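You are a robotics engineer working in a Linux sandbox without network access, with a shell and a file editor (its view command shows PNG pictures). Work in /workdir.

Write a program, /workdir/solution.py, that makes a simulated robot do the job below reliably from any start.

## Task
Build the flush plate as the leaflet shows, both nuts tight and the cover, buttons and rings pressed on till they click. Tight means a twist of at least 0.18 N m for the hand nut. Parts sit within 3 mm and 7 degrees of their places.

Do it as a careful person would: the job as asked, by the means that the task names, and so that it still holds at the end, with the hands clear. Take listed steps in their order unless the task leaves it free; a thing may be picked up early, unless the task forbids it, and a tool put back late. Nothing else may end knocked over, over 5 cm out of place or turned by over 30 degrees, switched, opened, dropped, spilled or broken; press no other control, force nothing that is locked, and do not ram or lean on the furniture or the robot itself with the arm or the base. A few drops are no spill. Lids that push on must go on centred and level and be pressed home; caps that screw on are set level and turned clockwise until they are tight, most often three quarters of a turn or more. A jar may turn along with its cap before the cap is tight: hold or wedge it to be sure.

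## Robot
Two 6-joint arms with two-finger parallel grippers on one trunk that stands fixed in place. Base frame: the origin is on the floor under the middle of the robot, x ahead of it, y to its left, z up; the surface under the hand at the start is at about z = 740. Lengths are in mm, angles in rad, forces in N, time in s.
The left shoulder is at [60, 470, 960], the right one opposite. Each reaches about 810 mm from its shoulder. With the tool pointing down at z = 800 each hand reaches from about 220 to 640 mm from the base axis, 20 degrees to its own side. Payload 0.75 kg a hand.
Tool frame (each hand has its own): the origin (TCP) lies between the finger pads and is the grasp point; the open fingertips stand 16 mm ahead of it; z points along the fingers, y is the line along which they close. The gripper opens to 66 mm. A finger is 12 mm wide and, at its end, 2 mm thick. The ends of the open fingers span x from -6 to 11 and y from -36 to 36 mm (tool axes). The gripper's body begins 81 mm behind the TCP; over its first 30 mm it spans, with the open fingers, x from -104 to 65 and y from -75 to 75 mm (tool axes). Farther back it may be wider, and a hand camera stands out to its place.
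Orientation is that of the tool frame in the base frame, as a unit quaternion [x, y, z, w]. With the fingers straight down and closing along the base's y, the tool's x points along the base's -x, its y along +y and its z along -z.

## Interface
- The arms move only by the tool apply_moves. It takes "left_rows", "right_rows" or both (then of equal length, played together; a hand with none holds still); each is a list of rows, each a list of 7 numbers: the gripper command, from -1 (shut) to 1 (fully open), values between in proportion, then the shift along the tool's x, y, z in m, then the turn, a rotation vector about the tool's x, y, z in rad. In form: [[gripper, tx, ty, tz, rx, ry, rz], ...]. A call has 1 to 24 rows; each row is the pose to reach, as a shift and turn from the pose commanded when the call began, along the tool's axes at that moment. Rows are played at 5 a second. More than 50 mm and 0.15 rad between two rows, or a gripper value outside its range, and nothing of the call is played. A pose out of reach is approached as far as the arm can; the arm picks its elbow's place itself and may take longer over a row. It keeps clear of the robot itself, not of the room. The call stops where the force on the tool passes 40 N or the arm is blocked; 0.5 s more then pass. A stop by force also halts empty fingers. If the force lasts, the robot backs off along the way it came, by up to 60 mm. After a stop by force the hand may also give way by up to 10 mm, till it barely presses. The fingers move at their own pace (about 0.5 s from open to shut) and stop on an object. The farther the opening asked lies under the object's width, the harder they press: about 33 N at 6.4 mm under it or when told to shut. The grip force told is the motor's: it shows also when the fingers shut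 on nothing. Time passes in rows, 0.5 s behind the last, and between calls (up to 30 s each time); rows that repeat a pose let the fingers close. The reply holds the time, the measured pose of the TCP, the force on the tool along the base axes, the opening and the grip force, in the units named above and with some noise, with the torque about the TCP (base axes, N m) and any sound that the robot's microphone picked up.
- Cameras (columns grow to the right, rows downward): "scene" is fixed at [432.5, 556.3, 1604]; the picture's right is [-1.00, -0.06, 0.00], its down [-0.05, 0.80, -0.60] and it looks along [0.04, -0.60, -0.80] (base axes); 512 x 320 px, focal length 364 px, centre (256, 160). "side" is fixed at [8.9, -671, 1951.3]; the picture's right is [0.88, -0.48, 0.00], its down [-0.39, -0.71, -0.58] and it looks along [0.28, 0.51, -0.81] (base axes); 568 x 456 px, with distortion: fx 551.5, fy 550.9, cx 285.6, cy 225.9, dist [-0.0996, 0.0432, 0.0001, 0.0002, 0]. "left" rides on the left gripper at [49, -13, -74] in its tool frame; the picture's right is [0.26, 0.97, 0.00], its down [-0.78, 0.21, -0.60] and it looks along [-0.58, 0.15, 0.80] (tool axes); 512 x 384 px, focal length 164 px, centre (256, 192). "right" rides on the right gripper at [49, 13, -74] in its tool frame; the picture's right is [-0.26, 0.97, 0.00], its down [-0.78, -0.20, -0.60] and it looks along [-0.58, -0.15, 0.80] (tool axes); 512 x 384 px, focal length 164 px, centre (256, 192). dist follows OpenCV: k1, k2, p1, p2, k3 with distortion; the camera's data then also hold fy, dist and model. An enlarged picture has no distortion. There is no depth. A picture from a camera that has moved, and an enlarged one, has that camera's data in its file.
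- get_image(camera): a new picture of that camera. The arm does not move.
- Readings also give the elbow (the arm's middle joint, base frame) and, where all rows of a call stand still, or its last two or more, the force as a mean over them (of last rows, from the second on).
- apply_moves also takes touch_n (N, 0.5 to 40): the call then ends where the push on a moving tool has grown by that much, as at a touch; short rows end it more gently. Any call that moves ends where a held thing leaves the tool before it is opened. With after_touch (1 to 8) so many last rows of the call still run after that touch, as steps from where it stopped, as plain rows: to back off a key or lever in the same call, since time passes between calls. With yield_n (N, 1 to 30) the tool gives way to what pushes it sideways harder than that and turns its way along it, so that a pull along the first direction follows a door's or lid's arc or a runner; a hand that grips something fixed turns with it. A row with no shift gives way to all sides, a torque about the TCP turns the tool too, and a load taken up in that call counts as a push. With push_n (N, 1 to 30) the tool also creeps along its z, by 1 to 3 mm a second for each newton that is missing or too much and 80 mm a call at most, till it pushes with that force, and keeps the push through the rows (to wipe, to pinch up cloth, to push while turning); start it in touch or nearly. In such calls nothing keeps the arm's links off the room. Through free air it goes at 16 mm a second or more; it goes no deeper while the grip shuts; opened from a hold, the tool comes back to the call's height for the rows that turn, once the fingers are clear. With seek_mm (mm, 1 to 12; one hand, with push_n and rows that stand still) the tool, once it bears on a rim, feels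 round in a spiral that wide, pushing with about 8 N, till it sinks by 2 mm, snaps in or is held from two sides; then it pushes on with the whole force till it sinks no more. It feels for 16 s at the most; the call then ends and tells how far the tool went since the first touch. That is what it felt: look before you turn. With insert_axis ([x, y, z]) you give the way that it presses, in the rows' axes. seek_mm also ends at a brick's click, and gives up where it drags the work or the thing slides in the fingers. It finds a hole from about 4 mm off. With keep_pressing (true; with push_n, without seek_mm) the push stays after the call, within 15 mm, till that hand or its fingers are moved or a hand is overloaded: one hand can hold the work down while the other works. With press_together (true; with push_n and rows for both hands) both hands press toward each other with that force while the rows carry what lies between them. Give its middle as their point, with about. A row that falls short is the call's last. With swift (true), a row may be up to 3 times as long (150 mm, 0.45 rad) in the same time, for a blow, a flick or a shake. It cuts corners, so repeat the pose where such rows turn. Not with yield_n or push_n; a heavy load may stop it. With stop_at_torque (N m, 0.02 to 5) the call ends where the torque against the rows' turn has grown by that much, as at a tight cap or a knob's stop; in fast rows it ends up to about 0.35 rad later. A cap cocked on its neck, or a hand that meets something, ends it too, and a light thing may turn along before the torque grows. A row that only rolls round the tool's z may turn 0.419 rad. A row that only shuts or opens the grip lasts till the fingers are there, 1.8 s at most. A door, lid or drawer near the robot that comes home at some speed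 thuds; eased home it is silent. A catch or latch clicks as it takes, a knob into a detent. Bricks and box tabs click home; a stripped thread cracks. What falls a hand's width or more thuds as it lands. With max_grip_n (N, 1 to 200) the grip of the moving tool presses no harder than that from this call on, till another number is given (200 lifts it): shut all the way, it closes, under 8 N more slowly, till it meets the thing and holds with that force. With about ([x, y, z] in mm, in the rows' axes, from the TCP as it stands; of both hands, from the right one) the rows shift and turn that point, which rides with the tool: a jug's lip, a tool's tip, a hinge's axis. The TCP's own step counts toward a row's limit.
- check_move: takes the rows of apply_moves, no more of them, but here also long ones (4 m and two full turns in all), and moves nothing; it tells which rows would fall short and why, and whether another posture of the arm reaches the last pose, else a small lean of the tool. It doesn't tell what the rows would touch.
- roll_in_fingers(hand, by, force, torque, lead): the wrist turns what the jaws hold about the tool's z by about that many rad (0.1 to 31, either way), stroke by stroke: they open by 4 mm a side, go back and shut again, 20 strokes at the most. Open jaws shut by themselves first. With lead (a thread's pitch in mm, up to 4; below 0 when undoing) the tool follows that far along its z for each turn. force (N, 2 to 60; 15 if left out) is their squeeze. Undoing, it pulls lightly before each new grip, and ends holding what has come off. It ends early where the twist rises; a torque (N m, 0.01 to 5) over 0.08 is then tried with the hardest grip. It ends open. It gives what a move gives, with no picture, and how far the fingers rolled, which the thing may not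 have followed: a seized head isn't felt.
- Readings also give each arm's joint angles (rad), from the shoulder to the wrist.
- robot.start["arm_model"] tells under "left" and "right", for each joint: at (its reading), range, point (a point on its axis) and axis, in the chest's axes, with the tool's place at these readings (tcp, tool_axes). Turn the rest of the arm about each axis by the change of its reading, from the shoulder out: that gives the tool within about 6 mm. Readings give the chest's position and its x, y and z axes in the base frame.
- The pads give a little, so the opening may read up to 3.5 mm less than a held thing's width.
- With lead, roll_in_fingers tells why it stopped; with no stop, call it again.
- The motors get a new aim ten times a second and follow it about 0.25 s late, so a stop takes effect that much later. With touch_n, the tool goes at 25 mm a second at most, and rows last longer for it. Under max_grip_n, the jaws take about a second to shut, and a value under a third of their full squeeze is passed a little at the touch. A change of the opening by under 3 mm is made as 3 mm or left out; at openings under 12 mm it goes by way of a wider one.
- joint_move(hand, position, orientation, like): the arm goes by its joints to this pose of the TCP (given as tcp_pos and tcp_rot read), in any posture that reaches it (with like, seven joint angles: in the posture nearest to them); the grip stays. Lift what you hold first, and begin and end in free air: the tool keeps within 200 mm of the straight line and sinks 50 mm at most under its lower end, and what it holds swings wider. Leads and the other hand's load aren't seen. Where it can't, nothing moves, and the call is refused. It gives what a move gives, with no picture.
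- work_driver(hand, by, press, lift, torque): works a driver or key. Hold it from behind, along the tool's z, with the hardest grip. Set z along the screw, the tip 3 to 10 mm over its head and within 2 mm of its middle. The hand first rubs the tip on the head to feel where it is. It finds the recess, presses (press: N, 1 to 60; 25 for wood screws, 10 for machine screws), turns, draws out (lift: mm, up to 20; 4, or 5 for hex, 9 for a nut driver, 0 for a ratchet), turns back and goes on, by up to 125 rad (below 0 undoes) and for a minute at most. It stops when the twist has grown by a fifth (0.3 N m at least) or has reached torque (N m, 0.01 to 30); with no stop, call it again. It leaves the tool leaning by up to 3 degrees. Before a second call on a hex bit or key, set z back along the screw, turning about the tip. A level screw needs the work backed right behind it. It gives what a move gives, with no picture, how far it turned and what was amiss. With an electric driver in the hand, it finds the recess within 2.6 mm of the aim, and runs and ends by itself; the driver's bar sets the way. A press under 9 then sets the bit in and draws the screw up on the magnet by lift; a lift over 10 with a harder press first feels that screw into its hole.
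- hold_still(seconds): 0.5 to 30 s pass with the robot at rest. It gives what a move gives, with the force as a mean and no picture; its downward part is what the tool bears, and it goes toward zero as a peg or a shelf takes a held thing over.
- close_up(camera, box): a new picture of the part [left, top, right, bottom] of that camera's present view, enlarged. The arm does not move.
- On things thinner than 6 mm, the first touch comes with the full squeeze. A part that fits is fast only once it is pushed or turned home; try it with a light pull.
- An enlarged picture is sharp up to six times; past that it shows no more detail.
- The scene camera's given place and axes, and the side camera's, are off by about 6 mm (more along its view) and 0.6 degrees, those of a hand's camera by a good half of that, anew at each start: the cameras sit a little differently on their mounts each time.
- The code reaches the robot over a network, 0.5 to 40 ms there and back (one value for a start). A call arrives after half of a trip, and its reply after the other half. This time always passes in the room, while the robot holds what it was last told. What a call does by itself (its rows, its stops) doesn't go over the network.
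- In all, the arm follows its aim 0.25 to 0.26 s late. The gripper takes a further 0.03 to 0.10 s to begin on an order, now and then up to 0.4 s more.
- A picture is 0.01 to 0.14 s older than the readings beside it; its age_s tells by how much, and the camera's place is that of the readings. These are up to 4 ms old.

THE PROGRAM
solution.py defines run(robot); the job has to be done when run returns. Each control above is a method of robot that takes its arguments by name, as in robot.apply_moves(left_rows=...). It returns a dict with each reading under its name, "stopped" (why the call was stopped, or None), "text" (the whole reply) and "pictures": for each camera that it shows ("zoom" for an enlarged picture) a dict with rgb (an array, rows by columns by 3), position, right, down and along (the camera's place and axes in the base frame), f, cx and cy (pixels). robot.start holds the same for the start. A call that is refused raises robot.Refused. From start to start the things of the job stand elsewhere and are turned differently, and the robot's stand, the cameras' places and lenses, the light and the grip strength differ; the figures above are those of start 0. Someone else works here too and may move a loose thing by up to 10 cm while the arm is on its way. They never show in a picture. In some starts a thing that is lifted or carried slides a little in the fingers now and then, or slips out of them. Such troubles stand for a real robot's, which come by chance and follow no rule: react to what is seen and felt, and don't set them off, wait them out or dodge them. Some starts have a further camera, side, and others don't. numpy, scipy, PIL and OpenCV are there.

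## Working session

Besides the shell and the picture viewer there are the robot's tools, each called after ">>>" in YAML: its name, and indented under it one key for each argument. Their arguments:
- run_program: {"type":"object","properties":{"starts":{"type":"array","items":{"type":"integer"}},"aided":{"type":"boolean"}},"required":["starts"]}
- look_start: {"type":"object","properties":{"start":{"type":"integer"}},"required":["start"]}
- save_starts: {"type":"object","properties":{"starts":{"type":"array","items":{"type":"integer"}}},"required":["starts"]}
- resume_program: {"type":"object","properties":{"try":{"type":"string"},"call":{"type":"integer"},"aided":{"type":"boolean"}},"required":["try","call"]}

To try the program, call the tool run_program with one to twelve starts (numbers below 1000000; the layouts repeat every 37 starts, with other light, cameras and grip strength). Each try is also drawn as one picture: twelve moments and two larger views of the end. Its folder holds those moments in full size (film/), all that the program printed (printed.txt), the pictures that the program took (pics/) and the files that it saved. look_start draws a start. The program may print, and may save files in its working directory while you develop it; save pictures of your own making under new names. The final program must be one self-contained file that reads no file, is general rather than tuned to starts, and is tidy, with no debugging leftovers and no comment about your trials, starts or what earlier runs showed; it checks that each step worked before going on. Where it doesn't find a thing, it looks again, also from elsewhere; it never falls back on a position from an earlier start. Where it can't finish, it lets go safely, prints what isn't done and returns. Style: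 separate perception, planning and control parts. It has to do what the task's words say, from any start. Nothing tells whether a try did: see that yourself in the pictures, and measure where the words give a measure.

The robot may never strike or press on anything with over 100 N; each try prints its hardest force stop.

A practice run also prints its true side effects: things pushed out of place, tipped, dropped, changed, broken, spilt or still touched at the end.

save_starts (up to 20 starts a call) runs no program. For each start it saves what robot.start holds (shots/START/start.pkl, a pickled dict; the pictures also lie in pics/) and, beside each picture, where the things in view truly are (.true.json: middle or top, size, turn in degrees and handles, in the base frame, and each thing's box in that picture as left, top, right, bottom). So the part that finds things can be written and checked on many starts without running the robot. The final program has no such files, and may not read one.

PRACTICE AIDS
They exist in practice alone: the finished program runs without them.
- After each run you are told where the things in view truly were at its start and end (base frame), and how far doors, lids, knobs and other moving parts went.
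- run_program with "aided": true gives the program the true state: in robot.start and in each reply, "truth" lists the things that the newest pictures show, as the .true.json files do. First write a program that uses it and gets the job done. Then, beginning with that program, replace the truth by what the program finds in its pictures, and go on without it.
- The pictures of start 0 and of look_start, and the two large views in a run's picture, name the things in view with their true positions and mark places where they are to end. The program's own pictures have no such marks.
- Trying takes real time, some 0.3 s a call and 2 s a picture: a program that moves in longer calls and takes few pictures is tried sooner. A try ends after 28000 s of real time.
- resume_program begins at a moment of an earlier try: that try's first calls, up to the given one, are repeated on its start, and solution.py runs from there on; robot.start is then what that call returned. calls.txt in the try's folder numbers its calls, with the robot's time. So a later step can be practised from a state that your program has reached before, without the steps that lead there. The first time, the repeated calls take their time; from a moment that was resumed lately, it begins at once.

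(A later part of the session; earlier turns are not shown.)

```bash
cd /workdir && ls && wc -l src/*.py dev/*.py
```

```text
dev
pics
runs
shots
solution.py
src
start0
   107 src/a_math.py
   398 src/b_model.py
    67 src/c_kin.py
   318 src/d_see.py
   153 src/d_tell.py
   231 src/e_plan.py
   176 src/f_arm.py
   406 src/h_job.py
     5 dev/build.py
  1856 dev/built.py
    47 dev/devlib.py
   143 dev/exp.py
    39 dev/exp1.py
    63 dev/exp2.py
    20 dev/fing.py
    28 dev/fitb.py
    43 dev/fitp.py
    64 dev/geo.py
    54 dev/harness.py
    64 dev/job.py
    19 dev/load.py
    22 dev/offline.py
    32 dev/replay.py
    58 dev/servo0.py
    14 dev/sheet.py
    17 dev/surv.py
    22 dev/t1.py
    33 dev/t10.py
    44 dev/t11.py
     9 dev/t12.py
    22 dev/t2.py
     6 dev/t3.py
     9 dev/t4.py
    11 dev/t5.py
     6 dev/t6.py
    13 dev/t7.py
     7 dev/t8.py
    11 dev/t9.py
   243 dev/vis.py
  4880 total
```

```bash
cd /workdir && cat src/h_job.py
```

```text
class Trouble(Exception):
    """A step did not work, but may work when it is tried again."""


class Lost(Exception):
    """The job cannot be finished."""


# What each arm's camera looks at to survey the work place: x, y, its distance and the tool's lean.
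VIEWS = ([(-100, 70, 300, 0.0), (-60, 20, 230, 0.3), (20, 230, 250, 0.25), (-120, 290, 280, 0.0)],
         [(-100, -70, 300, 0.0), (-60, -20, 230, 0.3), (-20, -220, 250, 0.25), (-120, -340, 280, 0.0)])
TIGHT = 0.26  # N m, the twist at which a nut is left
NUT_SQUEEZE = 26.0  # at which the pads slip round a nut before its thread can suffer


class Builder:
    """The skills that build the flush plate."""

    def __init__(self, robot):
        self.robot, self.scene = robot, Scene()
        self.arms = [Arm(robot, side) for side in ('left', 'right')]

    # ----- Moving about and looking -----

    def travel(self, arm, goal):
        for other in self.arms:
            if other is not arm:
                self.park(other)
        arm.parked = False
        self.move(arm, goal)

    def park(self, arm):
        if not arm.parked:
            self.move(arm, parking_pose(arm))
            arm.parked = True

    def move(self, arm, goal):
        points = tool_points(max(arm.gap, arm.opening))
        if arm.load:
            points = np.vstack([points, arm.load.corners(arm.hold)])
        if not arm.follow(route(arm.calibration, arm.pose, goal, points, self.scene.obstacles()), rest=1):
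            raise Trouble('the %s arm did not get through: %s' % (arm.side, arm.stopped))

    def look(self, arm, *details, close=False):
        """Takes a picture and enlargements round sets of points, and places the camera by them."""
        pictures = [arm.snap()] + [arm.snap(points) for points in details]
        self.scene.locate(arm, pictures, close)
        return [self.scene.prepare(arm, picture) for picture in pictures]

    def see_part(self, arm, part, shift=(3, 3, 0.7), tilt=0.002, close=False):
        """Measures where a part lies, and loses it if it is not about where it was believed to be."""
        pictures = self.look(arm, part.corners(), close=close)
        match = self.scene.match_part(pictures[1:], part, shift, tilt)
        if match.share < 0.35:
            part.lose()
            raise Trouble('the %s is not where it was expected' % part.name)
        part.pose = match.moved(part.pose)
        return pictures

    def see_load(self, arm, slide, target=None):
        """Measures how the load lies in the fingers, and where the assembly is below it."""
        self.check_load(arm)
        details = [arm.load.corners(arm.pose @ arm.hold)]
        if target is not None:
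            details.append(box_points(target[:3, 3] - (60, 60, 0), target[:3, 3] + (60, 60, 5), 200))
        pictures = self.look(arm, *details, close=target is not None and arm.load.kind is not COVER)
        match = self.scene.match_load(arm, pictures[1:2], slide)
        arm.hold = inv(arm.pose) @ match.moved(arm.pose @ arm.hold)

    @staticmethod
    def check_load(arm):
        if arm.gap < 4:
            raise Trouble('the %s slipped out of the fingers' % arm.load.name)

    # ----- Finding the parts -----

    def get_bearings(self):
        """Finds the board roughly in the scene camera, and each hand camera's mount by its fingers."""
        start = self.robot.start['pictures']
        place = board_places([(Picture(start['scene']), 2.0)], self.scene.fixed, 749)[0][0]
        for arm in self.arms:
            picture = Picture(start[arm.side])
            picture.pose = arm.told_mount
            match = Match([picture], [Body(fingers_shape(arm.gap))], spread(3, 0.007), arm.told_mount[:3, 3])
            arm.calibration = Calibration(arm.link, place, inv(match.moved(np.eye(4))) @ arm.told_mount,
                                          match.cov_after + spread(0.1, 0.001))
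        self.arms[1].parked = True

    def survey(self, aside):
        pictures = []
        for arm, views in sorted(zip(self.arms, VIEWS), key=lambda pair: pair[0].parked):
            for x, y, distance, lean in views:
                arm.opening = arm.OPEN
                self.travel(arm, view_pose(arm, (x, y, 0), self.scene.obstacles(), distance, lean, aside))
                picture = arm.mosaic()
                self.scene.locate(arm, [picture])
                pictures += [self.scene.prepare(arm, picture)] if arm.calibration.sights else []
        return pictures

    def look_closer(self, spot, size):
        """Enlarged pictures of a spot from three sides."""
        arm = min(self.arms, key=lambda arm: norm(put(arm.calibration.base, arm.link.shoulder) - spot))
        pictures = []
        for aside, lean in ((-0.7, 0.3), (0, -0.1), (0.7, 0.3)):
            arm.opening = arm.OPEN
            self.travel(arm, view_pose(arm, spot, self.scene.obstacles(), 130 + size, lean, aside))
            pictures += self.look(arm, box_points(spot - size, spot + size, 999))[1:]
        return pictures

    def seek(self, part, pictures, thorough):
        """Looks for a part in pictures, and more closely where it is in doubt or may have toppled."""
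        kind, search = part.kind, self.scene.search
        found = search(pictures, kind)
        if found and found[0][0] > SURE and part.last_seen is None:
            part.pose = found[0][1]
            return
        if not thorough:
            return
        spots = []
        if not found or found[0][0] < SURE:
            found += search(pictures, kind, toppled=True)
        for evidence, pose in sorted(found, key=lambda one: -one[0]):
            if evidence > 0.6 * DOUBTFUL and all(norm(put(pose, kind.middle) - spot) > 25 for spot in spots):
                spots.append(put(pose, kind.middle))
        if part.last_seen is not None:
            spots.insert(min(len(spots), 1), np.r_[part.last_seen[:2], 20])
        for spot in spots[:4]:
            closer, region = self.look_closer(spot, kind.radius + 35), spot[:2] + np.array([[-30], [30]])
            found = sum((search(closer, kind, toppled, region, heaped=True) for toppled in (False, True)), [])
            evidence, pose = max(found, key=lambda one: one[0], default=(0, None))
            if evidence > SURE:
                part.pose, part.last_seen = pose, None
                return

    def take_stock(self, wanted):
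        """Surveys the work place, from other sides again if need be, until a part is found."""
        for aside in (0, 0.5, -0.5):
            pictures = self.survey(aside)
            self.scene.review(pictures)
            for thorough in (False, True):
                for part in sorted(self.scene.parts, key=lambda part: -part.kind.radius):
                    if part.pose is None and pictures:
                        self.seek(part, pictures, thorough)
            if wanted.pose is not None:
                return
        raise Lost('the %s is nowhere to be seen' % wanted.name)

    # ----- Fine moves -----

    def line_up(self, arm, goal, point, hover, tolerance=0.8):
        """Brings a point of the tool over its goal."""
        for k in range(5):
            height, error = arm.miss(goal, point)
            if norm(error[:2]) < tolerance and abs(error[5]) < tolerance * 0.01 and 0 < height < hover + 5:
                break
            drop = 0 if 2 < height < hover + 3 else height - hover
            arm.trim(goal, point, drop, gain=0.6 if k else 0.9)

    def lower(self, arm, goal, point, straight=0.0, limit=6.0):
        """Goes down to a goal, the last part of the way straight, unless the tool bears on
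        something before. Gives the height that is left."""
        aim = min(straight, arm.miss(goal, point)[0])
        for k in range(20):
            height = arm.miss(goal, point)[0]
            if height < 1.3 or (k and arm.force[2] > limit):
                break
            drop = np.clip(0.7 * height, min(height - 0.3, 2), max(5, 0.7 * (height - straight)))
            onward = max(0, aim - height + drop) if height < straight - 0.5 else 0
            arm.trim(raised(goal, aim), point, drop, 0.6, onward)
            aim -= onward
        return arm.miss(goal, point)[0]

    def sink(self, arm, goal, point, depth):
        """Lowers the load by a depth to its goal, and feels round for the way in where it catches."""
        height = self.lower(arm, goal, point, depth, limit=5)
        for width in (1.5, 2.2, 3.0):
            if height < 1.5:
                break
            arm.rub(raised(goal, height), point, width)
            if arm.miss(goal, point)[0] < height - 1:
                height = self.lower(arm, goal, point, depth)
        return height

    # ----- Taking and setting down -----

    def take(self, part, move):
        arm, grip, kind = move.arm, move.grip, part.kind
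        tool_in_part, toppled = inv(part.pose) @ move.take, tilt_of(part.pose) > 0.05
        clear = part.corners()[:, 2].max() - put(move.take, TIP)[2]
        arm.opening = grip.opening
        self.travel(arm, raised(move.take, clear + 22))
        pictures = self.see_part(arm, part, *((2, 0.05) if toppled else ()))
        self.scene.review(pictures[:1], 200)
        tool = part.pose @ tool_in_part
        arm.go(raised(tool, clear + 7), pace=6)
        self.line_up(arm, raised(tool, clear), PINCH, 4, 1.5)
        if self.lower(arm, tool, PINCH, clear) > 4:
            arm.go(raised(arm.pose, 25), pace=8)
            raise Trouble('the fingers do not get round the ' + part.name)
        arm.set_gap(0, max_grip_n=kind.squeeze)
        hold = inv(arm.pose) @ part.pose
        arm.load, arm.hold, part.pose = part, shifted(hold, -Y * put(hold @ tool_in_part, PINCH)[1]), None
        if abs(arm.gap - grip.width + 1) > 4:
            self.release(arm)
            raise Trouble('the fingers got no proper hold of the ' + part.name)
        arm.go(raised(arm.pose, 25), pace=8)
        self.see_load(arm, 1.5)

    def choose_target(self, arm, place):
        """The place, turned as suits the arm and raised as far as the fingertips need."""
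        for height in (0, 1.5, 3, 5, 8):
            tools = spun(arm.load.kind, raised(place, height), inv(arm.hold))
            tool = best_tool(arm.calibration, tools, arm.gap + 8, self.scene.obstacles())[1]
            if tool is not None:
                return tool @ arm.hold
        raise Trouble('the place for the %s is out of reach as it is held' % arm.load.name)

    @staticmethod
    def tool_for(arm, target, height):
        """The tool's pose that has the load at a height over a target."""
        rotation = target[:3, :3]
        if arm.load.kind.round:
            now = arm.pose @ arm.hold
            rotation = turn(turn_between(now[:3, 2], target[:3, 2])) @ now[:3, :3]
        return frame((*target[:2, 3], height), rotation) @ inv(arm.hold)

    def insert(self, arm):
        """Puts the load on what takes it."""
        part = arm.load
        target = self.choose_target(arm, part.at(part.rest))
        depth = part.entry - target[2, 3]
        over = raised(target, depth) @ inv(arm.hold)
        self.travel(arm, raised(over, 29))
        self.see_load(arm, 0.7)
        arm.go(self.tool_for(arm, target, part.entry + 14), pace=6)
        for attempt in range(4):
            self.line_up(arm, self.tool_for(arm, target, part.entry), arm.hold[:3, 3], 8, 2)
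            self.see_load(arm, 0.7, part.at(part.entry))
            goal, point = self.tool_for(arm, target, part.entry), arm.hold[:3, 3]
            self.line_up(arm, goal, point, 5)
            height = self.sink(arm, raised(goal, -depth), point, depth)
            self.check_load(arm)
            if height < depth - 4:
                return
            arm.go(raised(goal, 6), pace=5)
        raise Trouble('the %s does not go in' % part.name)

    def set_down(self, arm, place):
        """Sets the load on a free place."""
        target = self.choose_target(arm, place)
        self.travel(arm, raised(target, 45) @ inv(arm.hold))
        self.see_load(arm, 0.7)
        goal, point = self.tool_for(arm, target, target[2, 3]), arm.hold[:3, 3]
        arm.go(raised(goal, 20), pace=6)
        self.line_up(arm, raised(goal, 12), point, 4, 1.5)
        self.lower(arm, raised(goal, -1), point, 12)
        self.check_load(arm)

    def release(self, arm):
        part = arm.load
        arm.bear([arm.q] * 2, 0, PINCH)
        arm.load, part.pose = None, arm.pose @ arm.hold
        arm.set_gap(arm.gap + 10)
        arm.go(raised(arm.pose, 40), pace=8)

    def bring(self, part):
        """Puts a part in its place, or on the way there where no arm can do it in one move."""
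        twins = [twin for twin in self.scene.lying if twin.kind is part.kind and not twin.seated]
        target = part.at(part.rest + 2)
        for planner in (plan_move, plan_relay):
            moves = [(planner(self.arms, part.kind, twin.pose, target, self.scene.obstacles(twin)), twin) for twin in twins]
            move, twin = min(moves, key=lambda pair: pair[0].cost if pair[0] else np.inf)
            if move:
                break
        else:
            raise Lost('no hand can take the ' + part.name)
        part.pose, twin.pose = twin.pose, part.pose
        self.take(part, move)
        if move.place is target:
            self.insert(move.arm)
        else:
            self.set_down(move.arm, move.place)
        self.release(move.arm)
        part.pose = part.at(part.rest) if move.place is target and part.kind.round else part.pose
        self.see_part(move.arm, part, (2, 2, 3), 0.04)

    # ----- Fastening -----

    def stroke(self, arm, tools, back):
        """Turns a nut along tool poses, from where the hand stands, and goes back along others."""
        start = tools[0]
        offset = put(arm.pose, PINCH) - put(start, PINCH)
        onto = inv(start) @ shifted(start, offset - start[:3, 1] * (offset @ start[:3, 1]))
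        arm.follow([arm.calibration.joints(tool @ onto) for tool in tools[1:]], rest=2, opening=0, push=3,
                   max_grip_n=NUT_SQUEEZE, stop_at_torque=TIGHT)
        held, tight = abs(arm.gap - 2 * NUT.radius) < 2.5, 'torque' in (arm.stopped or '')
        reached = np.argmax([tool[:3, 1] @ arm.pose[:3, 1] for tool in tools])
        arm.follow([arm.calibration.joints(tool) for tool in back[reached::-1]], rest=1, opening=2 * NUT.radius + 15)
        return held * reached * STROKE_STEP, held and tight

    def tighten(self, nut):
        """Runs a nut down its stud, stroke by stroke, until it twice stands the twist."""
        _, tools, arm = min(((*plan_strokes(arm, nut.seat, self.scene.obstacles(nut)), arm) for arm in self.arms),
                            key=lambda plan: plan[0])
        if tools is None:
            raise Lost('no hand can turn the ' + nut.name)
        height, arm.opening = nut.proud, 2 * NUT.radius + 15
        self.travel(arm, raised(tools[0], height + 34))
        self.look(arm, nut.corners(), close=True)
        arm.go(raised(tools[0], height + 20), pace=6)
        self.line_up(arm, raised(tools[0], height + 12), PINCH, 4, 1.5)
        self.lower(arm, raised(tools[0], height + 1), PINCH, 11)
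        turned, looked, lift, stood, first = 0.0, 0.0, 0.0, 0, height
        while stood < 2:
            start = raised(tools[0], height)
            lift -= 0.4 * arm.miss(start, PINCH)[0]
            angle, tight = self.stroke(arm, [raised(tool, height) for tool in tools],
                                       [raised(tool, height + lift) for tool in tools])
            turned, height = turned + max(angle, 0.3), max(0, height - angle / (2 * np.pi))
            if tight or not angle or turned > looked + 2.8:
                self.see_part(arm, nut, (0.5, 0.5, 1), close=True)
                looked, height = turned, max(0, nut.proud)
            stood += tight and height < 0.6
            if turned > 2 * np.pi * (first - height + 2.5):
                raise Trouble('the %s does not get tight' % nut.name)

    def press(self, part):
        """Presses a part with the fingertips, harder and harder, until it clicks."""
        kind = part.kind
        gap = 2 * kind.radius - 8 if kind in (LARGE_RING, SMALL_RING) else 0
        arm, tool = plan_press(self.arms, np.r_[part.pose[:2, 3], part.pose[2, 3] + kind.height], gap,
                               self.scene.obstacles())
        if arm is None:
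            raise Lost('no hand can press the ' + part.name)
        arm.opening = gap
        self.travel(arm, raised(tool, 28))
        self.look(arm, part.corners(), close=True)
        arm.go(raised(tool, 12), pace=6)
        self.line_up(arm, raised(tool, 2), TIP, 4, 1.2)
        posture, clicks = arm.calibration.joints(tool), arm.clicks
        for force in range(4, 36, 4):
            if not arm.bear([posture] * 3, [force - 2, force, force], TIP) or arm.clicks > clicks:
                break
        arm.bear([posture] * 3, [force / 2, 0, 0], TIP)
        arm.opening = max(gap, 44)
        arm.go(raised(arm.pose, 35), pace=8)
        self.see_part(arm, part, (1, 1, 1.5), 0.02)
        if part.proud > (0.9 if arm.clicks > clicks else 0.45):
            raise Trouble('the %s did not click home' % part.name)

    # ----- The job -----

    def fit(self, part):
        """Brings a part to its place and fastens it, and starts over from how things lie after a trouble."""
        for attempt in range(10):
            try:
                self.empty_hands()
                if part.pose is None:
                    self.take_stock(part)
                if not part.in_place:
                    self.bring(part)
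                if part.in_place:
                    if part.kind is NUT:
                        self.tighten(part)
                    elif part.rest > part.seat[2, 3]:
                        self.press(part)
                    part.pose, part.seated = part.seat, True
                    return
            except Trouble as trouble:
                print('Trying again: %s.' % trouble)
        raise Lost('the %s could not be fitted' % part.name)

    def empty_hands(self):
        """Sets down what a hand still holds, and notes what it has dropped."""
        for arm in self.arms:
            if arm.load and arm.gap < 4:
                arm.load.lose(put(arm.pose, PINCH))
                arm.load = None
            elif arm.load:
                place = plan_rest(arm, self.scene.obstacles())
                if place is not None:
                    self.set_down(arm, place)
                part = arm.load
                self.release(arm)
                self.see_part(arm, part, (3, 3, 2), 0.04)

    def build(self):
        self.get_bearings()
        try:
            for part in self.scene.parts:
                self.fit(part)
            print('The flush plate is built.')
        except Lost as reason:
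            print('Not done: %s. Still to fit: %s.'
                  % (reason, ', '.join(part.name for part in self.scene.parts if not part.seated)))
        for step in [self.empty_hands] * 2 + [partial(self.park, arm) for arm in self.arms] * 2:
            try:
                step()
            except Trouble as trouble:
                print('While clearing up: %s.' % trouble)


def run(robot):
    Builder(robot).build()
```

```bash
cd /workdir && cat src/a_math.py src/b_model.py
```

```text
"""Builds the flush plate with two arms, guided by the hand cameras.

The file has five parts: geometry, models of the things and of the robot, perception, planning
and control. Lengths are in mm, angles in rad. Poses are 4 x 4 matrices. The "work frame" has its
origin under the middle of the back plate, on top of the board, with x toward the wall and z up.
"""
from functools import partial

import cv2
import numpy as np
from scipy.ndimage import distance_transform_edt, gaussian_filter1d, maximum_filter
from scipy.spatial import ConvexHull, cKDTree
from scipy.spatial.transform import Rotation

# ======================================================================================
# Geometry
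# ======================================================================================

X, Y, Z = np.eye(3)
norm = np.linalg.norm


def unit(v):
    v = np.asarray(v, float)
    return v / np.maximum(norm(v, axis=-1, keepdims=True), 1e-12)


def wrap(angle):
    return (angle + np.pi) % (2 * np.pi) - np.pi


def turn(vector):
    """Rotation matrix of a rotation vector."""
    return cv2.Rodrigues(np.asarray(vector, float))[0]


def turn_of(rotation):
    return Rotation.from_matrix(rotation).as_rotvec()


def turn_between(a, b):
    """The shortest rotation vector that takes direction a to direction b."""
    axis = np.cross(a, b)
    if norm(axis) < 1e-9:
        axis = np.cross(a, X if abs(a[0]) < 0.9 else Y) * 1e-9
    return unit(axis) * np.arctan2(norm(axis), np.dot(a, b))


def frame(position=(0, 0, 0), rotation=np.eye(3)):
    pose = np.eye(4)
    pose[:3, :3], pose[:3, 3] = rotation, position
    return pose


def level(x, y, z=0.0, yaw=0.0):
    return frame((x, y, z), turn(Z * yaw))


def yaw_of(pose):
    return np.arctan2(pose[1, 0] - pose[0, 1], pose[0, 0] + pose[1, 1])


def tilt_of(pose):
    return np.arccos(np.clip(pose[2, 2], -1, 1))


def inv(pose):
    return frame(-pose[:3, :3].T @ pose[:3, 3], pose[:3, :3].T)


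def put(pose, points):
    return np.asarray(points, float) @ pose[:3, :3].T + pose[:3, 3]


def shifted(pose, shift):
    return frame(pose[:3, 3] + shift, pose[:3, :3])


def raised(pose, height):
    return shifted(pose, Z * height)


def nudged(pose, step, centre=None):
    """The pose shifted by step[:3] and turned by step[3:] about a centre (else its origin)."""
    centre = pose[:3, 3] if centre is None else centre
    rotation = turn(step[3:])
    return frame(rotation @ (pose[:3, 3] - centre) + centre + step[:3], rotation @ pose[:3, :3])


def step_between(a, b):
    """The step for which nudged(a, step) is b."""
    return np.r_[b[:3, 3] - a[:3, 3], turn_of(b[:3, :3] @ a[:3, :3].T)]


def skew(v):
    return np.array([[0, -v[2], v[1]], [v[2], 0, -v[0]], [-v[1], v[0], 0]])


def spread(shift, angle):
    """Covariance of a step with these standard deviations."""
    return np.diag(np.r_[np.ones(3) * shift, np.ones(3) * angle] ** 2)


def grid(low, high, spacing):
    """The multiples of a spacing between two corners, as rows by columns by 2."""
    return np.stack(np.meshgrid(*[np.arange(np.ceil(a / spacing), b / spacing) * spacing for a, b in zip(low, high)],
                                indexing='ij'), -1)


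# ======================================================================================
# Models of the things and of the robot
# ======================================================================================

class Shape:
    """A rigid shape: samples along its edges, for matching pictures, and the solids it fills.

    A sample holds its place, its tangent, the normals of the two faces that meet there, its
    spacing, how well it shows when both faces are seen, and its number along the edge."""

    def __init__(self):
        self.edges, self.walls, self.solids = np.zeros((0, 15)), [], []

    @staticmethod
    def _samples(points, tangent, face_a, face_b, spacing, crease):
        one = np.ones((len(points), 1))
        return np.hstack([points, tangent * one, face_a * one, face_b * one, spacing * one, crease * one,
                          np.arange(len(points))[:, None]])

    def line(self, p, q, face_a, face_b, crease=1.0):
        p, q = np.array(p, float), np.array(q, float)
        count = 8 * int(np.ceil(norm(q - p) / 12))
        points = p + (q - p) * ((np.arange(count) + 0.5) / count)[:, None]
        self.edges = np.vstack([self.edges, self._samples(points, unit(q - p), unit(face_a), unit(face_b),
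                                                          norm(q - p) / count, crease)])
        return self

    def prism(self, corners, bottom, top, which='tsb', crease=1.0):
        """Top, side and bottom edges of an upright prism whose corners run anticlockwise."""
        corners = np.c_[corners, np.zeros(len(corners))]
        for p, q, r in zip(corners, np.roll(corners, -1, 0), np.roll(corners, -2, 0)):
            face = np.cross(q - p, Z)
            if 't' in which:
                self.line(p + Z * top, q + Z * top, face, Z, crease)
            if 'b' in which:
                self.line(p + Z * bottom, q + Z * bottom, face, -Z, crease)
            if 's' in which:
                self.line(q + Z * bottom, q + Z * top, face, np.cross(r - q, Z), crease)
        return self

    def box(self, low, high, which='', holes=()):
        """A solid box with upright holes (x, y, radius), and those of its edges that are named."""
        (x0, y0, z0), (x1, y1, z1) = low, high = np.sort([low, high], axis=0)
        self.solids.append((np.vstack([np.eye(3), -np.eye(3)]), np.r_[high, -low], None, holes))
        return self.prism([(x0, y0), (x1, y0), (x1, y1), (x0, y1)], z0, z1, which)

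    def hull(self, points):
        planes = np.unique(np.round(ConvexHull(points).equations, 6), axis=0)
        self.solids.append((planes[:, :3], -planes[:, 3], None, ()))
        return self

    def tube(self, bore, radius, bottom, top, at=(0, 0)):
        self.solids.append((np.array([Z, -Z]), np.array([top, -bottom]), (*at, radius), [(*at, bore)] * bool(bore)))
        return self

    def lathe(self, profile, at=(0, 0), crease=0.5):
        """Edges of a turned profile of (radius, z) points that has the material on its left."""
        profile = np.array(profile, float)
        way = unit(np.diff(profile, axis=0))
        for (radius, z), before, after in zip(profile[1:], way, way[1:]):
            count = int(max(32, 2 ** np.ceil(np.log2(8 * radius))))
            angle = np.arange(count) * 2 * np.pi / count
            out = np.c_[np.cos(angle), np.sin(angle), 0 * angle]
            faces = [out * w[1] - Z * w[0] for w in (before, after)]
            self.edges = np.vstack([self.edges, self._samples(out * radius + (*at, z), np.cross(Z, out), *faces,
                                                              2 * np.pi * radius / count, crease)])
        self.walls += [(np.array([*at, 0.0]), p[0], p[1], q[1]) for p, q, w in zip(profile, profile[1:], way)
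                       if w[1] > 0.98 and q[1] - p[1] > 2]
        return self

    def samples(self, eye):
        """The edge samples, with the outlines that round walls have as seen from a point."""
        rows = [self.edges]
        for axis, radius, bottom, top in self.walls:
            toward = (eye - axis) * (1, 1, 0)
            if norm(toward) < 1.2 * radius:
                continue
            cosine, toward = radius / norm(toward), unit(toward)
            for side in (-1, 1):
                out = toward * cosine + np.cross(Z, toward) * side * np.sqrt(1 - cosine ** 2)
                heights = bottom + (top - bottom) * (np.arange(16)[:, None] + 0.5) / 16
                rows.append(self._samples(axis + out * radius + Z * heights, Z, out + 0.2 * toward,
                                          out - 0.2 * toward, (top - bottom) / 16, 1))
        return np.vstack(rows)

    def first_hit(self, origin, rays, graze=0.0):
        """How far unit rays run till they enter a solid and stay in it for more than a graze."""
        def through_circle(x, y, radius):
            offset, flat = origin[:2] - (x, y), rays[:, :2]
            a, b = (flat ** 2).sum(1) + 1e-12, flat @ offset
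            square = b * b - a * (offset @ offset - radius ** 2)
            half = np.sqrt(np.maximum(square, 0))
            return np.where(square > 0, (-b - half) / a, np.inf), np.where(square > 0, (half - b) / a, -np.inf)

        nearest = np.full(len(rays), np.inf)
        for normals, levels, circle, holes in self.solids:
            slope = normals @ rays.T
            slope[np.abs(slope) < 1e-9] = 1e-9
            cross = (levels - normals @ origin)[:, None] / slope
            enter, leave = np.where(slope < 0, cross, -np.inf).max(0), np.where(slope > 0, cross, np.inf).min(0)
            if circle:
                a, b = through_circle(*circle)
                enter, leave = np.maximum(enter, a), np.minimum(leave, b)
            for hole in holes:
                a, b = through_circle(*hole)
                enter = np.where((a <= enter + graze) & (b > enter), b, enter)
            nearest = np.where((leave > enter + graze) & (enter > 0), np.minimum(nearest, enter), nearest)
        return nearest

    def distance(self, points):
        """A lower bound on the distance of points from the solids; negative inside."""
        nearest = np.full(len(points), np.inf)
        for normals, levels, circle, holes in self.solids:
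            away = (normals @ points.T - levels[:, None]).max(0)
            if circle:
                away = np.maximum(away, np.hypot(*(points[:, :2] - circle[:2]).T) - circle[2])
            for x, y, radius in holes:
                away = np.maximum(away, radius - np.hypot(*(points[:, :2] - (x, y)).T))
            nearest = np.minimum(nearest, away)
        return nearest


class Body:
    def __init__(self, shape, pose=None):
        self.shape, self.pose = shape, np.eye(4) if pose is None else pose


def clearance(points, bodies):
    """For each point, its least distance from the bodies."""
    return np.min([body.shape.distance(put(inv(body.pose), points)) for body in bodies], axis=0)


def relief(cells, bodies):
    """The height of the bodies' tops over points."""
    eye = Z * 1e5
    rays = unit(cells.reshape(-1, 2) @ np.eye(2, 3) - eye)
    hits = [body.shape.first_hit(put(inv(body.pose), eye), rays @ body.pose[:3, :3]) for body in bodies]
    return (eye[2] + np.min(hits, axis=0) * rays[:, 2]).reshape(cells.shape[:-1])


# The back plate and what goes on it. Heights count from the board.
PLATE_TOP, POST_TOP, SOCKET_TOP, STUD_TOP = 8.0, 40.9, 18.1, 34.1
PITCH = 42.0  # studs (along x), sockets and cover holes (along y) lie this far from the middle
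PLATE_HALF, COVER_HALF = np.array([60.8, 93.8]), np.array([65, 98])
COUNTER, COVER_TOP = -9.0, 46.0
BOARD = np.array([[-160.0, -340.0], [220.0, 320.0]])


def plate_shape():
    shape = Shape().box((*-PLATE_HALF, 0), (*PLATE_HALF, PLATE_TOP - 0.45), 't')
    for a in (-1, 1):
        for b in (-1, 1):
            shape.box((a * 51.05, b * 84.2, PLATE_TOP), (a * 60.95, b * 93.8, POST_TOP), 'ts')
        shape.lathe([(15, PLATE_TOP), (10, PLATE_TOP), (10, SOCKET_TOP - 0.9), (9.1, SOCKET_TOP), (7.2, SOCKET_TOP),
                     (6.3, SOCKET_TOP - 0.9), (6.3, PLATE_TOP)], (0, a * PITCH))
        shape.tube(6.3, 10, PLATE_TOP, SOCKET_TOP, (0, a * PITCH))
        shape.lathe([(2.93, PLATE_TOP), (2.93, STUD_TOP - 1), (1.95, STUD_TOP), (0, STUD_TOP)], (a * PITCH, 0))
        shape.tube(0, 3, PLATE_TOP, STUD_TOP, (a * PITCH, 0))
    return shape


def board_shape():
    """The board with the wooden blocks that hold the back plate."""
    shape = Shape().box((*BOARD[0], COUNTER), (*BOARD[1], -0.6))
    (x0, y0), (x1, y1) = BOARD
    shape.line((x0, y0, -0.6), (x0, y1, -0.6), -X, Z)
    for b, y in ((-1, y0), (1, y1)):
        shape.line((x0, y, -0.6), (x1, y, -0.6), b * Y, Z)
        for a in (-1, 1):
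            shape.box((a * 39.55, b * 94.7, 0), (a * 69.4, b * 102.35, 7), 'ts')
            shape.box((a * 61.7, b * 72.6, 0), (a * 69.4, b * 102.35, 7), 'ts')
    return shape


def leaflet_shape():
    low, high = [[np.array([104.6 + 0.24 * z, y, z]) for y in (-280.5, 140.5)] for z in (0.5, 296)]
    face = (-1, 0, 0.24)
    shape = Shape().line(*low, face, -Z).line(low[0], high[0], face, -Y).line(low[1], high[1], face, Y)
    return shape.hull(low + high + [(219, y, 0) for y in (-280, 140)])


def fixtures_shape():
    """The other wooden rails, rings and pegs on the board."""
    shape = Shape()
    for a in (-1, 1):
        shape.box((117, 240 + a * 17, 0), (153, 240 + a * 27, 10))
    for x, y, radius in ((-35, 155, 12), (-35, 217, 12), (-35, 277, 6), (-97, 277, 6), (-97, 217, 3), (-97, 155, 3),
                         (-100, -151, 5.5), (-100, -224, 5.5)):
        shape.tube(0, radius, 0, 10, (x, y))
    return shape


def room_shape():
    """The counter, the wall and the row of toiletries beside the board."""
    shape = Shape().box((-175, -1200, -100), (230, 1200, COUNTER)).box((220, -1200, -100), (400, 1200, 900))
    return shape.box((-116, -420, COUNTER), (30, -372, 14)).box((55, -420, COUNTER), (112, -372, 65))


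def brace_shape():
    half = [(54, -13), (54, 13), (16, 13), (16, 64), (-16, 64), (-16, 13)]
    shape = Shape().prism(half + [(-x, -y) for x, y in half], 0, 10, crease=0.5)
    wide, narrow = [(0, a * PITCH, 10.5) for a in (-1, 1)], [(a * PITCH, 0, 3.5) for a in (-1, 1)]
    for x, y, radius in wide + narrow:
        shape.lathe([(radius + 2, 10), (radius, 10), (radius, 0), (radius + 2, 0)], (x, y), 0.7)
    return shape.box((-16, -64, 0), (16, 64, 10), holes=wide).box((-54, -13, 0), (54, 13, 10), holes=narrow)


COVER_HOLES = [(0, PITCH, 26.8), (0, -PITCH, 20.9)]


def cover_shape():
    shape = Shape().prism([(-65, -98), (65, -98), (65, 98), (-65, 98)], 0, 37)
    for x, y, radius in COVER_HOLES:
        shape.lathe([(radius + 5, 37), (radius, 37), (radius, 33), (radius + 5, 33)], (x, y), 1)
    for a in (-1, 1):
        shape.box((a * 62, -98, 0), (a * 65, 98, 37)).box((-65, a * 95, 0), (65, a * 98, 37))
    return shape.box((-65, -98, 33), (65, 98, 37), holes=COVER_HOLES)


def rod_shape():
    return Shape().lathe([(0, 0), (5, 0), (6, 1), (6, 33), (5, 34), (0, 34)]).tube(0, 6, 0, 34)


def spring_shape():
    shape = Shape().lathe([(7.6, 7), (7.6, 0.6), (8.8, 0.6), (8.8, 13.4), (7.6, 13.4), (7.6, 7)], crease=0)
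    return shape.tube(7.6, 8.8, 0.6, 13.4)


def nut_shape():
    shape = Shape().lathe([(0, 0), (8, 0), (8, 6), (13.3, 6), (14.05, 6.8), (14.05, 16), (13.1, 17), (4.4, 17),
                           (3.4, 16), (3.4, 0)])
    return shape.tube(3.4, 14, 6, 17).tube(3.4, 8, 0, 6)


def button_shape(radius):
    edge = radius + 0.15
    shape = Shape().lathe([(0, 0), (10, 0), (10, 10), (edge - 1.3, 10), (edge, 11.3), (edge, 22.5),
                           (edge - 1.55, 24), (0, 24)])
    return shape.tube(0, radius, 10, 24).tube(0, 10, 0, 10)


def ring_shape(radius):
    bore, spigot = radius - 5.8, radius - 3
    shape = Shape().lathe([(bore, 5), (bore, 0.7), (bore + 0.7, 0), (spigot, 0), (spigot, 5), (radius - 0.7, 5),
                           (radius, 5.6), (radius, 10.15), (radius - 0.8, 11), (bore + 0.8, 11), (bore, 10.15), (bore, 5)])
    return shape.tube(bore, radius, 5, 11).tube(bore, spigot, 0, 5)


PINCH = np.array([2.6, 0, 10])  # the middle of the pads' ends, in the tool frame
TIP = np.array([7.6, 0, 16])  # the edge of the fingertips that is lowest when the tool leans


def finger_corners(gap, side):
    """Corners of a finger's cross-sections, from its tip to its root, in the tool frame."""
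    sections = [(16, -2.4, 7.6, -0.1, 1.7), (-24, -16.6, 15.5, 3.95, 20), (-48, -25, 27, 5, 36), (-85, -30, 27, 5, 36)]
    return np.array([[(x, side * (gap / 2 + y), z) for x, y in ((x1, y0), (x1, y1), (x0, y1), (x0, y0))]
                     for z, x0, x1, y0, y1 in sections])


def fingers_shape(gap):
    shape = Shape()
    for side in (-1, 1):
        corners = finger_corners(gap, side)
        tip, base = corners[:2]
        faces = np.cross(np.roll(tip, -1, 0) - tip, base - tip)
        faces *= np.sign(((tip - corners[:2].mean((0, 1))) * faces).sum(1))[:, None]
        for k in range(4):
            shape.line(tip[k], tip[(k + 1) % 4], faces[k], Z, 0.5).line(tip[k], base[k], faces[k - 1], faces[k], 0.5)
        shape.hull(corners[:2].reshape(-1, 3)).hull(corners[1:].reshape(-1, 3))
    return shape


def box_points(low, high, spacing):
    grid = np.meshgrid(*[np.linspace(a, b, int((b - a) / spacing) + 2) for a, b in zip(low, high)])
    points = np.stack(grid, -1).reshape(-1, 3)
    return points[(np.isclose(points, low) | np.isclose(points, high)).any(1)]


HAND_POINTS = np.vstack([box_points((-32, -77, -100), (32, 77, -66), 12), box_points((30, -30, -105), (66, 30, -70), 12),
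                         box_points((-116, -24, -140), (-40, 24, -92), 16), box_points((-40, -36, -235), (36, 36, -100), 24)])


def tool_points(gap):
    """Points on the hand and on its fingers, in the tool frame."""
    points = [HAND_POINTS]
    for side in (-1, 1):
        corners = finger_corners(gap, side)
        for lower, upper, rings in zip(corners, corners[1:3], (10, 4)):
            for along in np.arange(rings) / rings:
                ring = lower + (upper - lower) * along
                points += [ring + (np.roll(ring, 1, 0) - ring) * k / 3 for k in range(3)]
    return np.vstack(points)


# Colours as logarithms relative to the board's wood: brightness, red over green and blue over green,
# and how far each may stray.
WHITE, BLACK = ((0.4, -0.17, 0.3), (0.35, 0.1, 0.13)), ((-0.95, -0.2, 0.32), (0.4, 0.13, 0.16))
RED, BLUE = ((-0.6, 0.8, 0.12), (0.7, 0.35, 0.25)), ((-0.45, -0.45, 0.8), (0.7, 0.22, 0.24))
STEEL, GOLD = ((-0.1, -0.13, 0.26), (0.55, 0.1, 0.13)), ((-0.1, 0, -0.2), (0.6, 0.15, 0.35))


class Kind:
    """What is known of a kind of part.

    `pinches` are the places where it can be taken: x, y, the heading along the pads, the width
    between them and a cost. The fingertips reach down to the height `tips` on it, and press with
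    `squeeze`. `spins` are the turns about its axis that leave it alike. `topples` are the tilts,
    in degrees, at which it can lie when it does not stand."""

    def __init__(self, shape, colour, radius, height, tips, topples=(), pinches=None, spins=None, squeeze=200):
        self.shape, self.radius, self.height, self.tips, self.squeeze = shape, radius, height, tips, squeeze
        self.colour, self.topples, self.round = np.array(colour), np.radians(topples), pinches is None
        self.pinches = pinches or [(0, 0, 0, 2 * radius, 0)]
        self.spins = spins or np.arange(24) * np.pi / 12
        self.middle = Z * height / 2
        points = np.random.default_rng(0).uniform(-1, 1, (8000, 3)) * (radius, radius, height / 2) + self.middle
        depths = shape.distance(points)
        self.core = points[depths < depths.min() / 3][:32]

    def attitudes(self, toppled):
        """Poses in which it rests on level ground with its middle over the origin."""
        if toppled:
            turns = [turn(Z * yaw) @ turn(Y * tilt) for tilt in self.topples
                     for yaw in np.arange(12 if tilt < 3 else 1) * np.pi / 6]
        else:
            turns = [turn(Z * yaw) for yaw in np.arange(0, 2 * np.pi / len(self.spins) - 0.01, np.pi / 12)]
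        return [frame((*-(r @ self.middle)[:2], -(self.shape.edges[:, :3] @ r[2]).min()), r) for r in turns]


def both_ways(pinches):
    return [(x, y, heading + back, width, cost) for x, y, heading, width, cost in pinches for back in (0, np.pi)]


BRACE = Kind(brace_shape(), BLACK, 66, 10, 1.5, spins=[0, np.pi], pinches=both_ways(
    [(-x, 0, 0, 26, x / 60) for x in (32, 44)] + [(0, y, np.pi / 2, 32, y / 60) for y in (29, 42, 55)]))
COVER = Kind(cover_shape(), WHITE, 118, 37, 25, spins=[0], pinches=both_ways(
    [(0, -3, 0, 37, 0), (0, -80.5, 0, 36, 1.5), (0, 83.5, 0, 30, 1.5),
     (-43, -PITCH, np.pi / 2, 45, 2), (-46, PITCH, np.pi / 2, 39, 2)]))
NUT = Kind(nut_shape(), WHITE, 13.6, 17, 5, (45, 65, 90, 180))
RED_ROD, BLUE_ROD = [Kind(rod_shape(), colour, 6, 34, 17, (90,)) for colour in (RED, BLUE)]
SPRING = Kind(spring_shape(), STEEL, 9, 14, 2.5, (90,), squeeze=12)
LARGE_BUTTON, SMALL_BUTTON = [Kind(button_shape(radius), WHITE, radius, 24, 16, (45, 90, 180)) for radius in (23, 17)]
LARGE_RING, SMALL_RING = [Kind(ring_shape(radius), GOLD, radius, 11, 4.5, (18, 180)) for radius in (29.6, 23.65)]


class Part(Body):
    """A part: where it is believed to be, and where it belongs.

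    On its way down it first meets what takes it at the height `entry`, and comes to rest at the
    height `rest` until it is screwed or pressed home."""

    def __init__(self, name, kind, place, entry, rest, home):
        super().__init__(kind.shape)
        self.name, self.kind, self.seat, self.entry, self.rest = name, kind, level(*place, home), entry, rest
        self.pose, self.seated, self.last_seen = None, False, None

    def lose(self, at=None):
        self.pose, self.last_seen = None, self.pose[:3, 3] if at is None else at

    @property
    def in_place(self):
        """Whether it lies on what takes it, about as far down as it goes by itself."""
        if self.pose is None or norm(self.pose[:2, 3] - self.seat[:2, 3]) > 3.5 or self.pose[2, 3] > self.rest + 3:
            return False
        turned = 0 if self.kind.round else np.abs(wrap(yaw_of(self.pose) - np.array(self.kind.spins))).min()
        return tilt_of(self.pose) < 0.15 and turned < 0.06

    @property
    def proud(self):
        """How far it stands above its home."""
        return self.pose[2, 3] - self.seat[2, 3]

    def at(self, height):
        return raised(self.seat, height - self.seat[2, 3])

    def corners(self, pose=None):
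        reach = self.kind.radius * (1 if self.kind.round else 0.8)
        return put(self.pose if pose is None else pose,
                   [(x, y, z) for x in (-reach, reach) for y in (-reach, reach) for z in (0, self.kind.height)])


def parts_list():
    """The parts in the leaflet's order."""
    middle, red, blue = (0, 0), (0, PITCH), (0, -PITCH)
    return [Part('cross brace', BRACE, middle, STUD_TOP, 8, 8),
            Part('far hand nut', NUT, (PITCH, 0), STUD_TOP, 24, 18),
            Part('near hand nut', NUT, (-PITCH, 0), STUD_TOP, 24, 18),
            Part('red push rod', RED_ROD, red, SOCKET_TOP, 8, 8),
            Part('blue push rod', BLUE_ROD, blue, SOCKET_TOP, 8, 8),
            Part('spring on the red rod', SPRING, red, 42, 18, 18),
            Part('spring on the blue rod', SPRING, blue, 42, 18, 18),
            Part('cover plate', COVER, middle, POST_TOP, 10, 9),
            Part('large flush button', LARGE_BUTTON, red, 42, 33, 32),
            Part('small flush button', SMALL_BUTTON, blue, 42, 33, 32),
            Part('large trim ring', LARGE_RING, red, 56, 42, 41),
            Part('small trim ring', SMALL_RING, blue, 56, 42, 41)]
```

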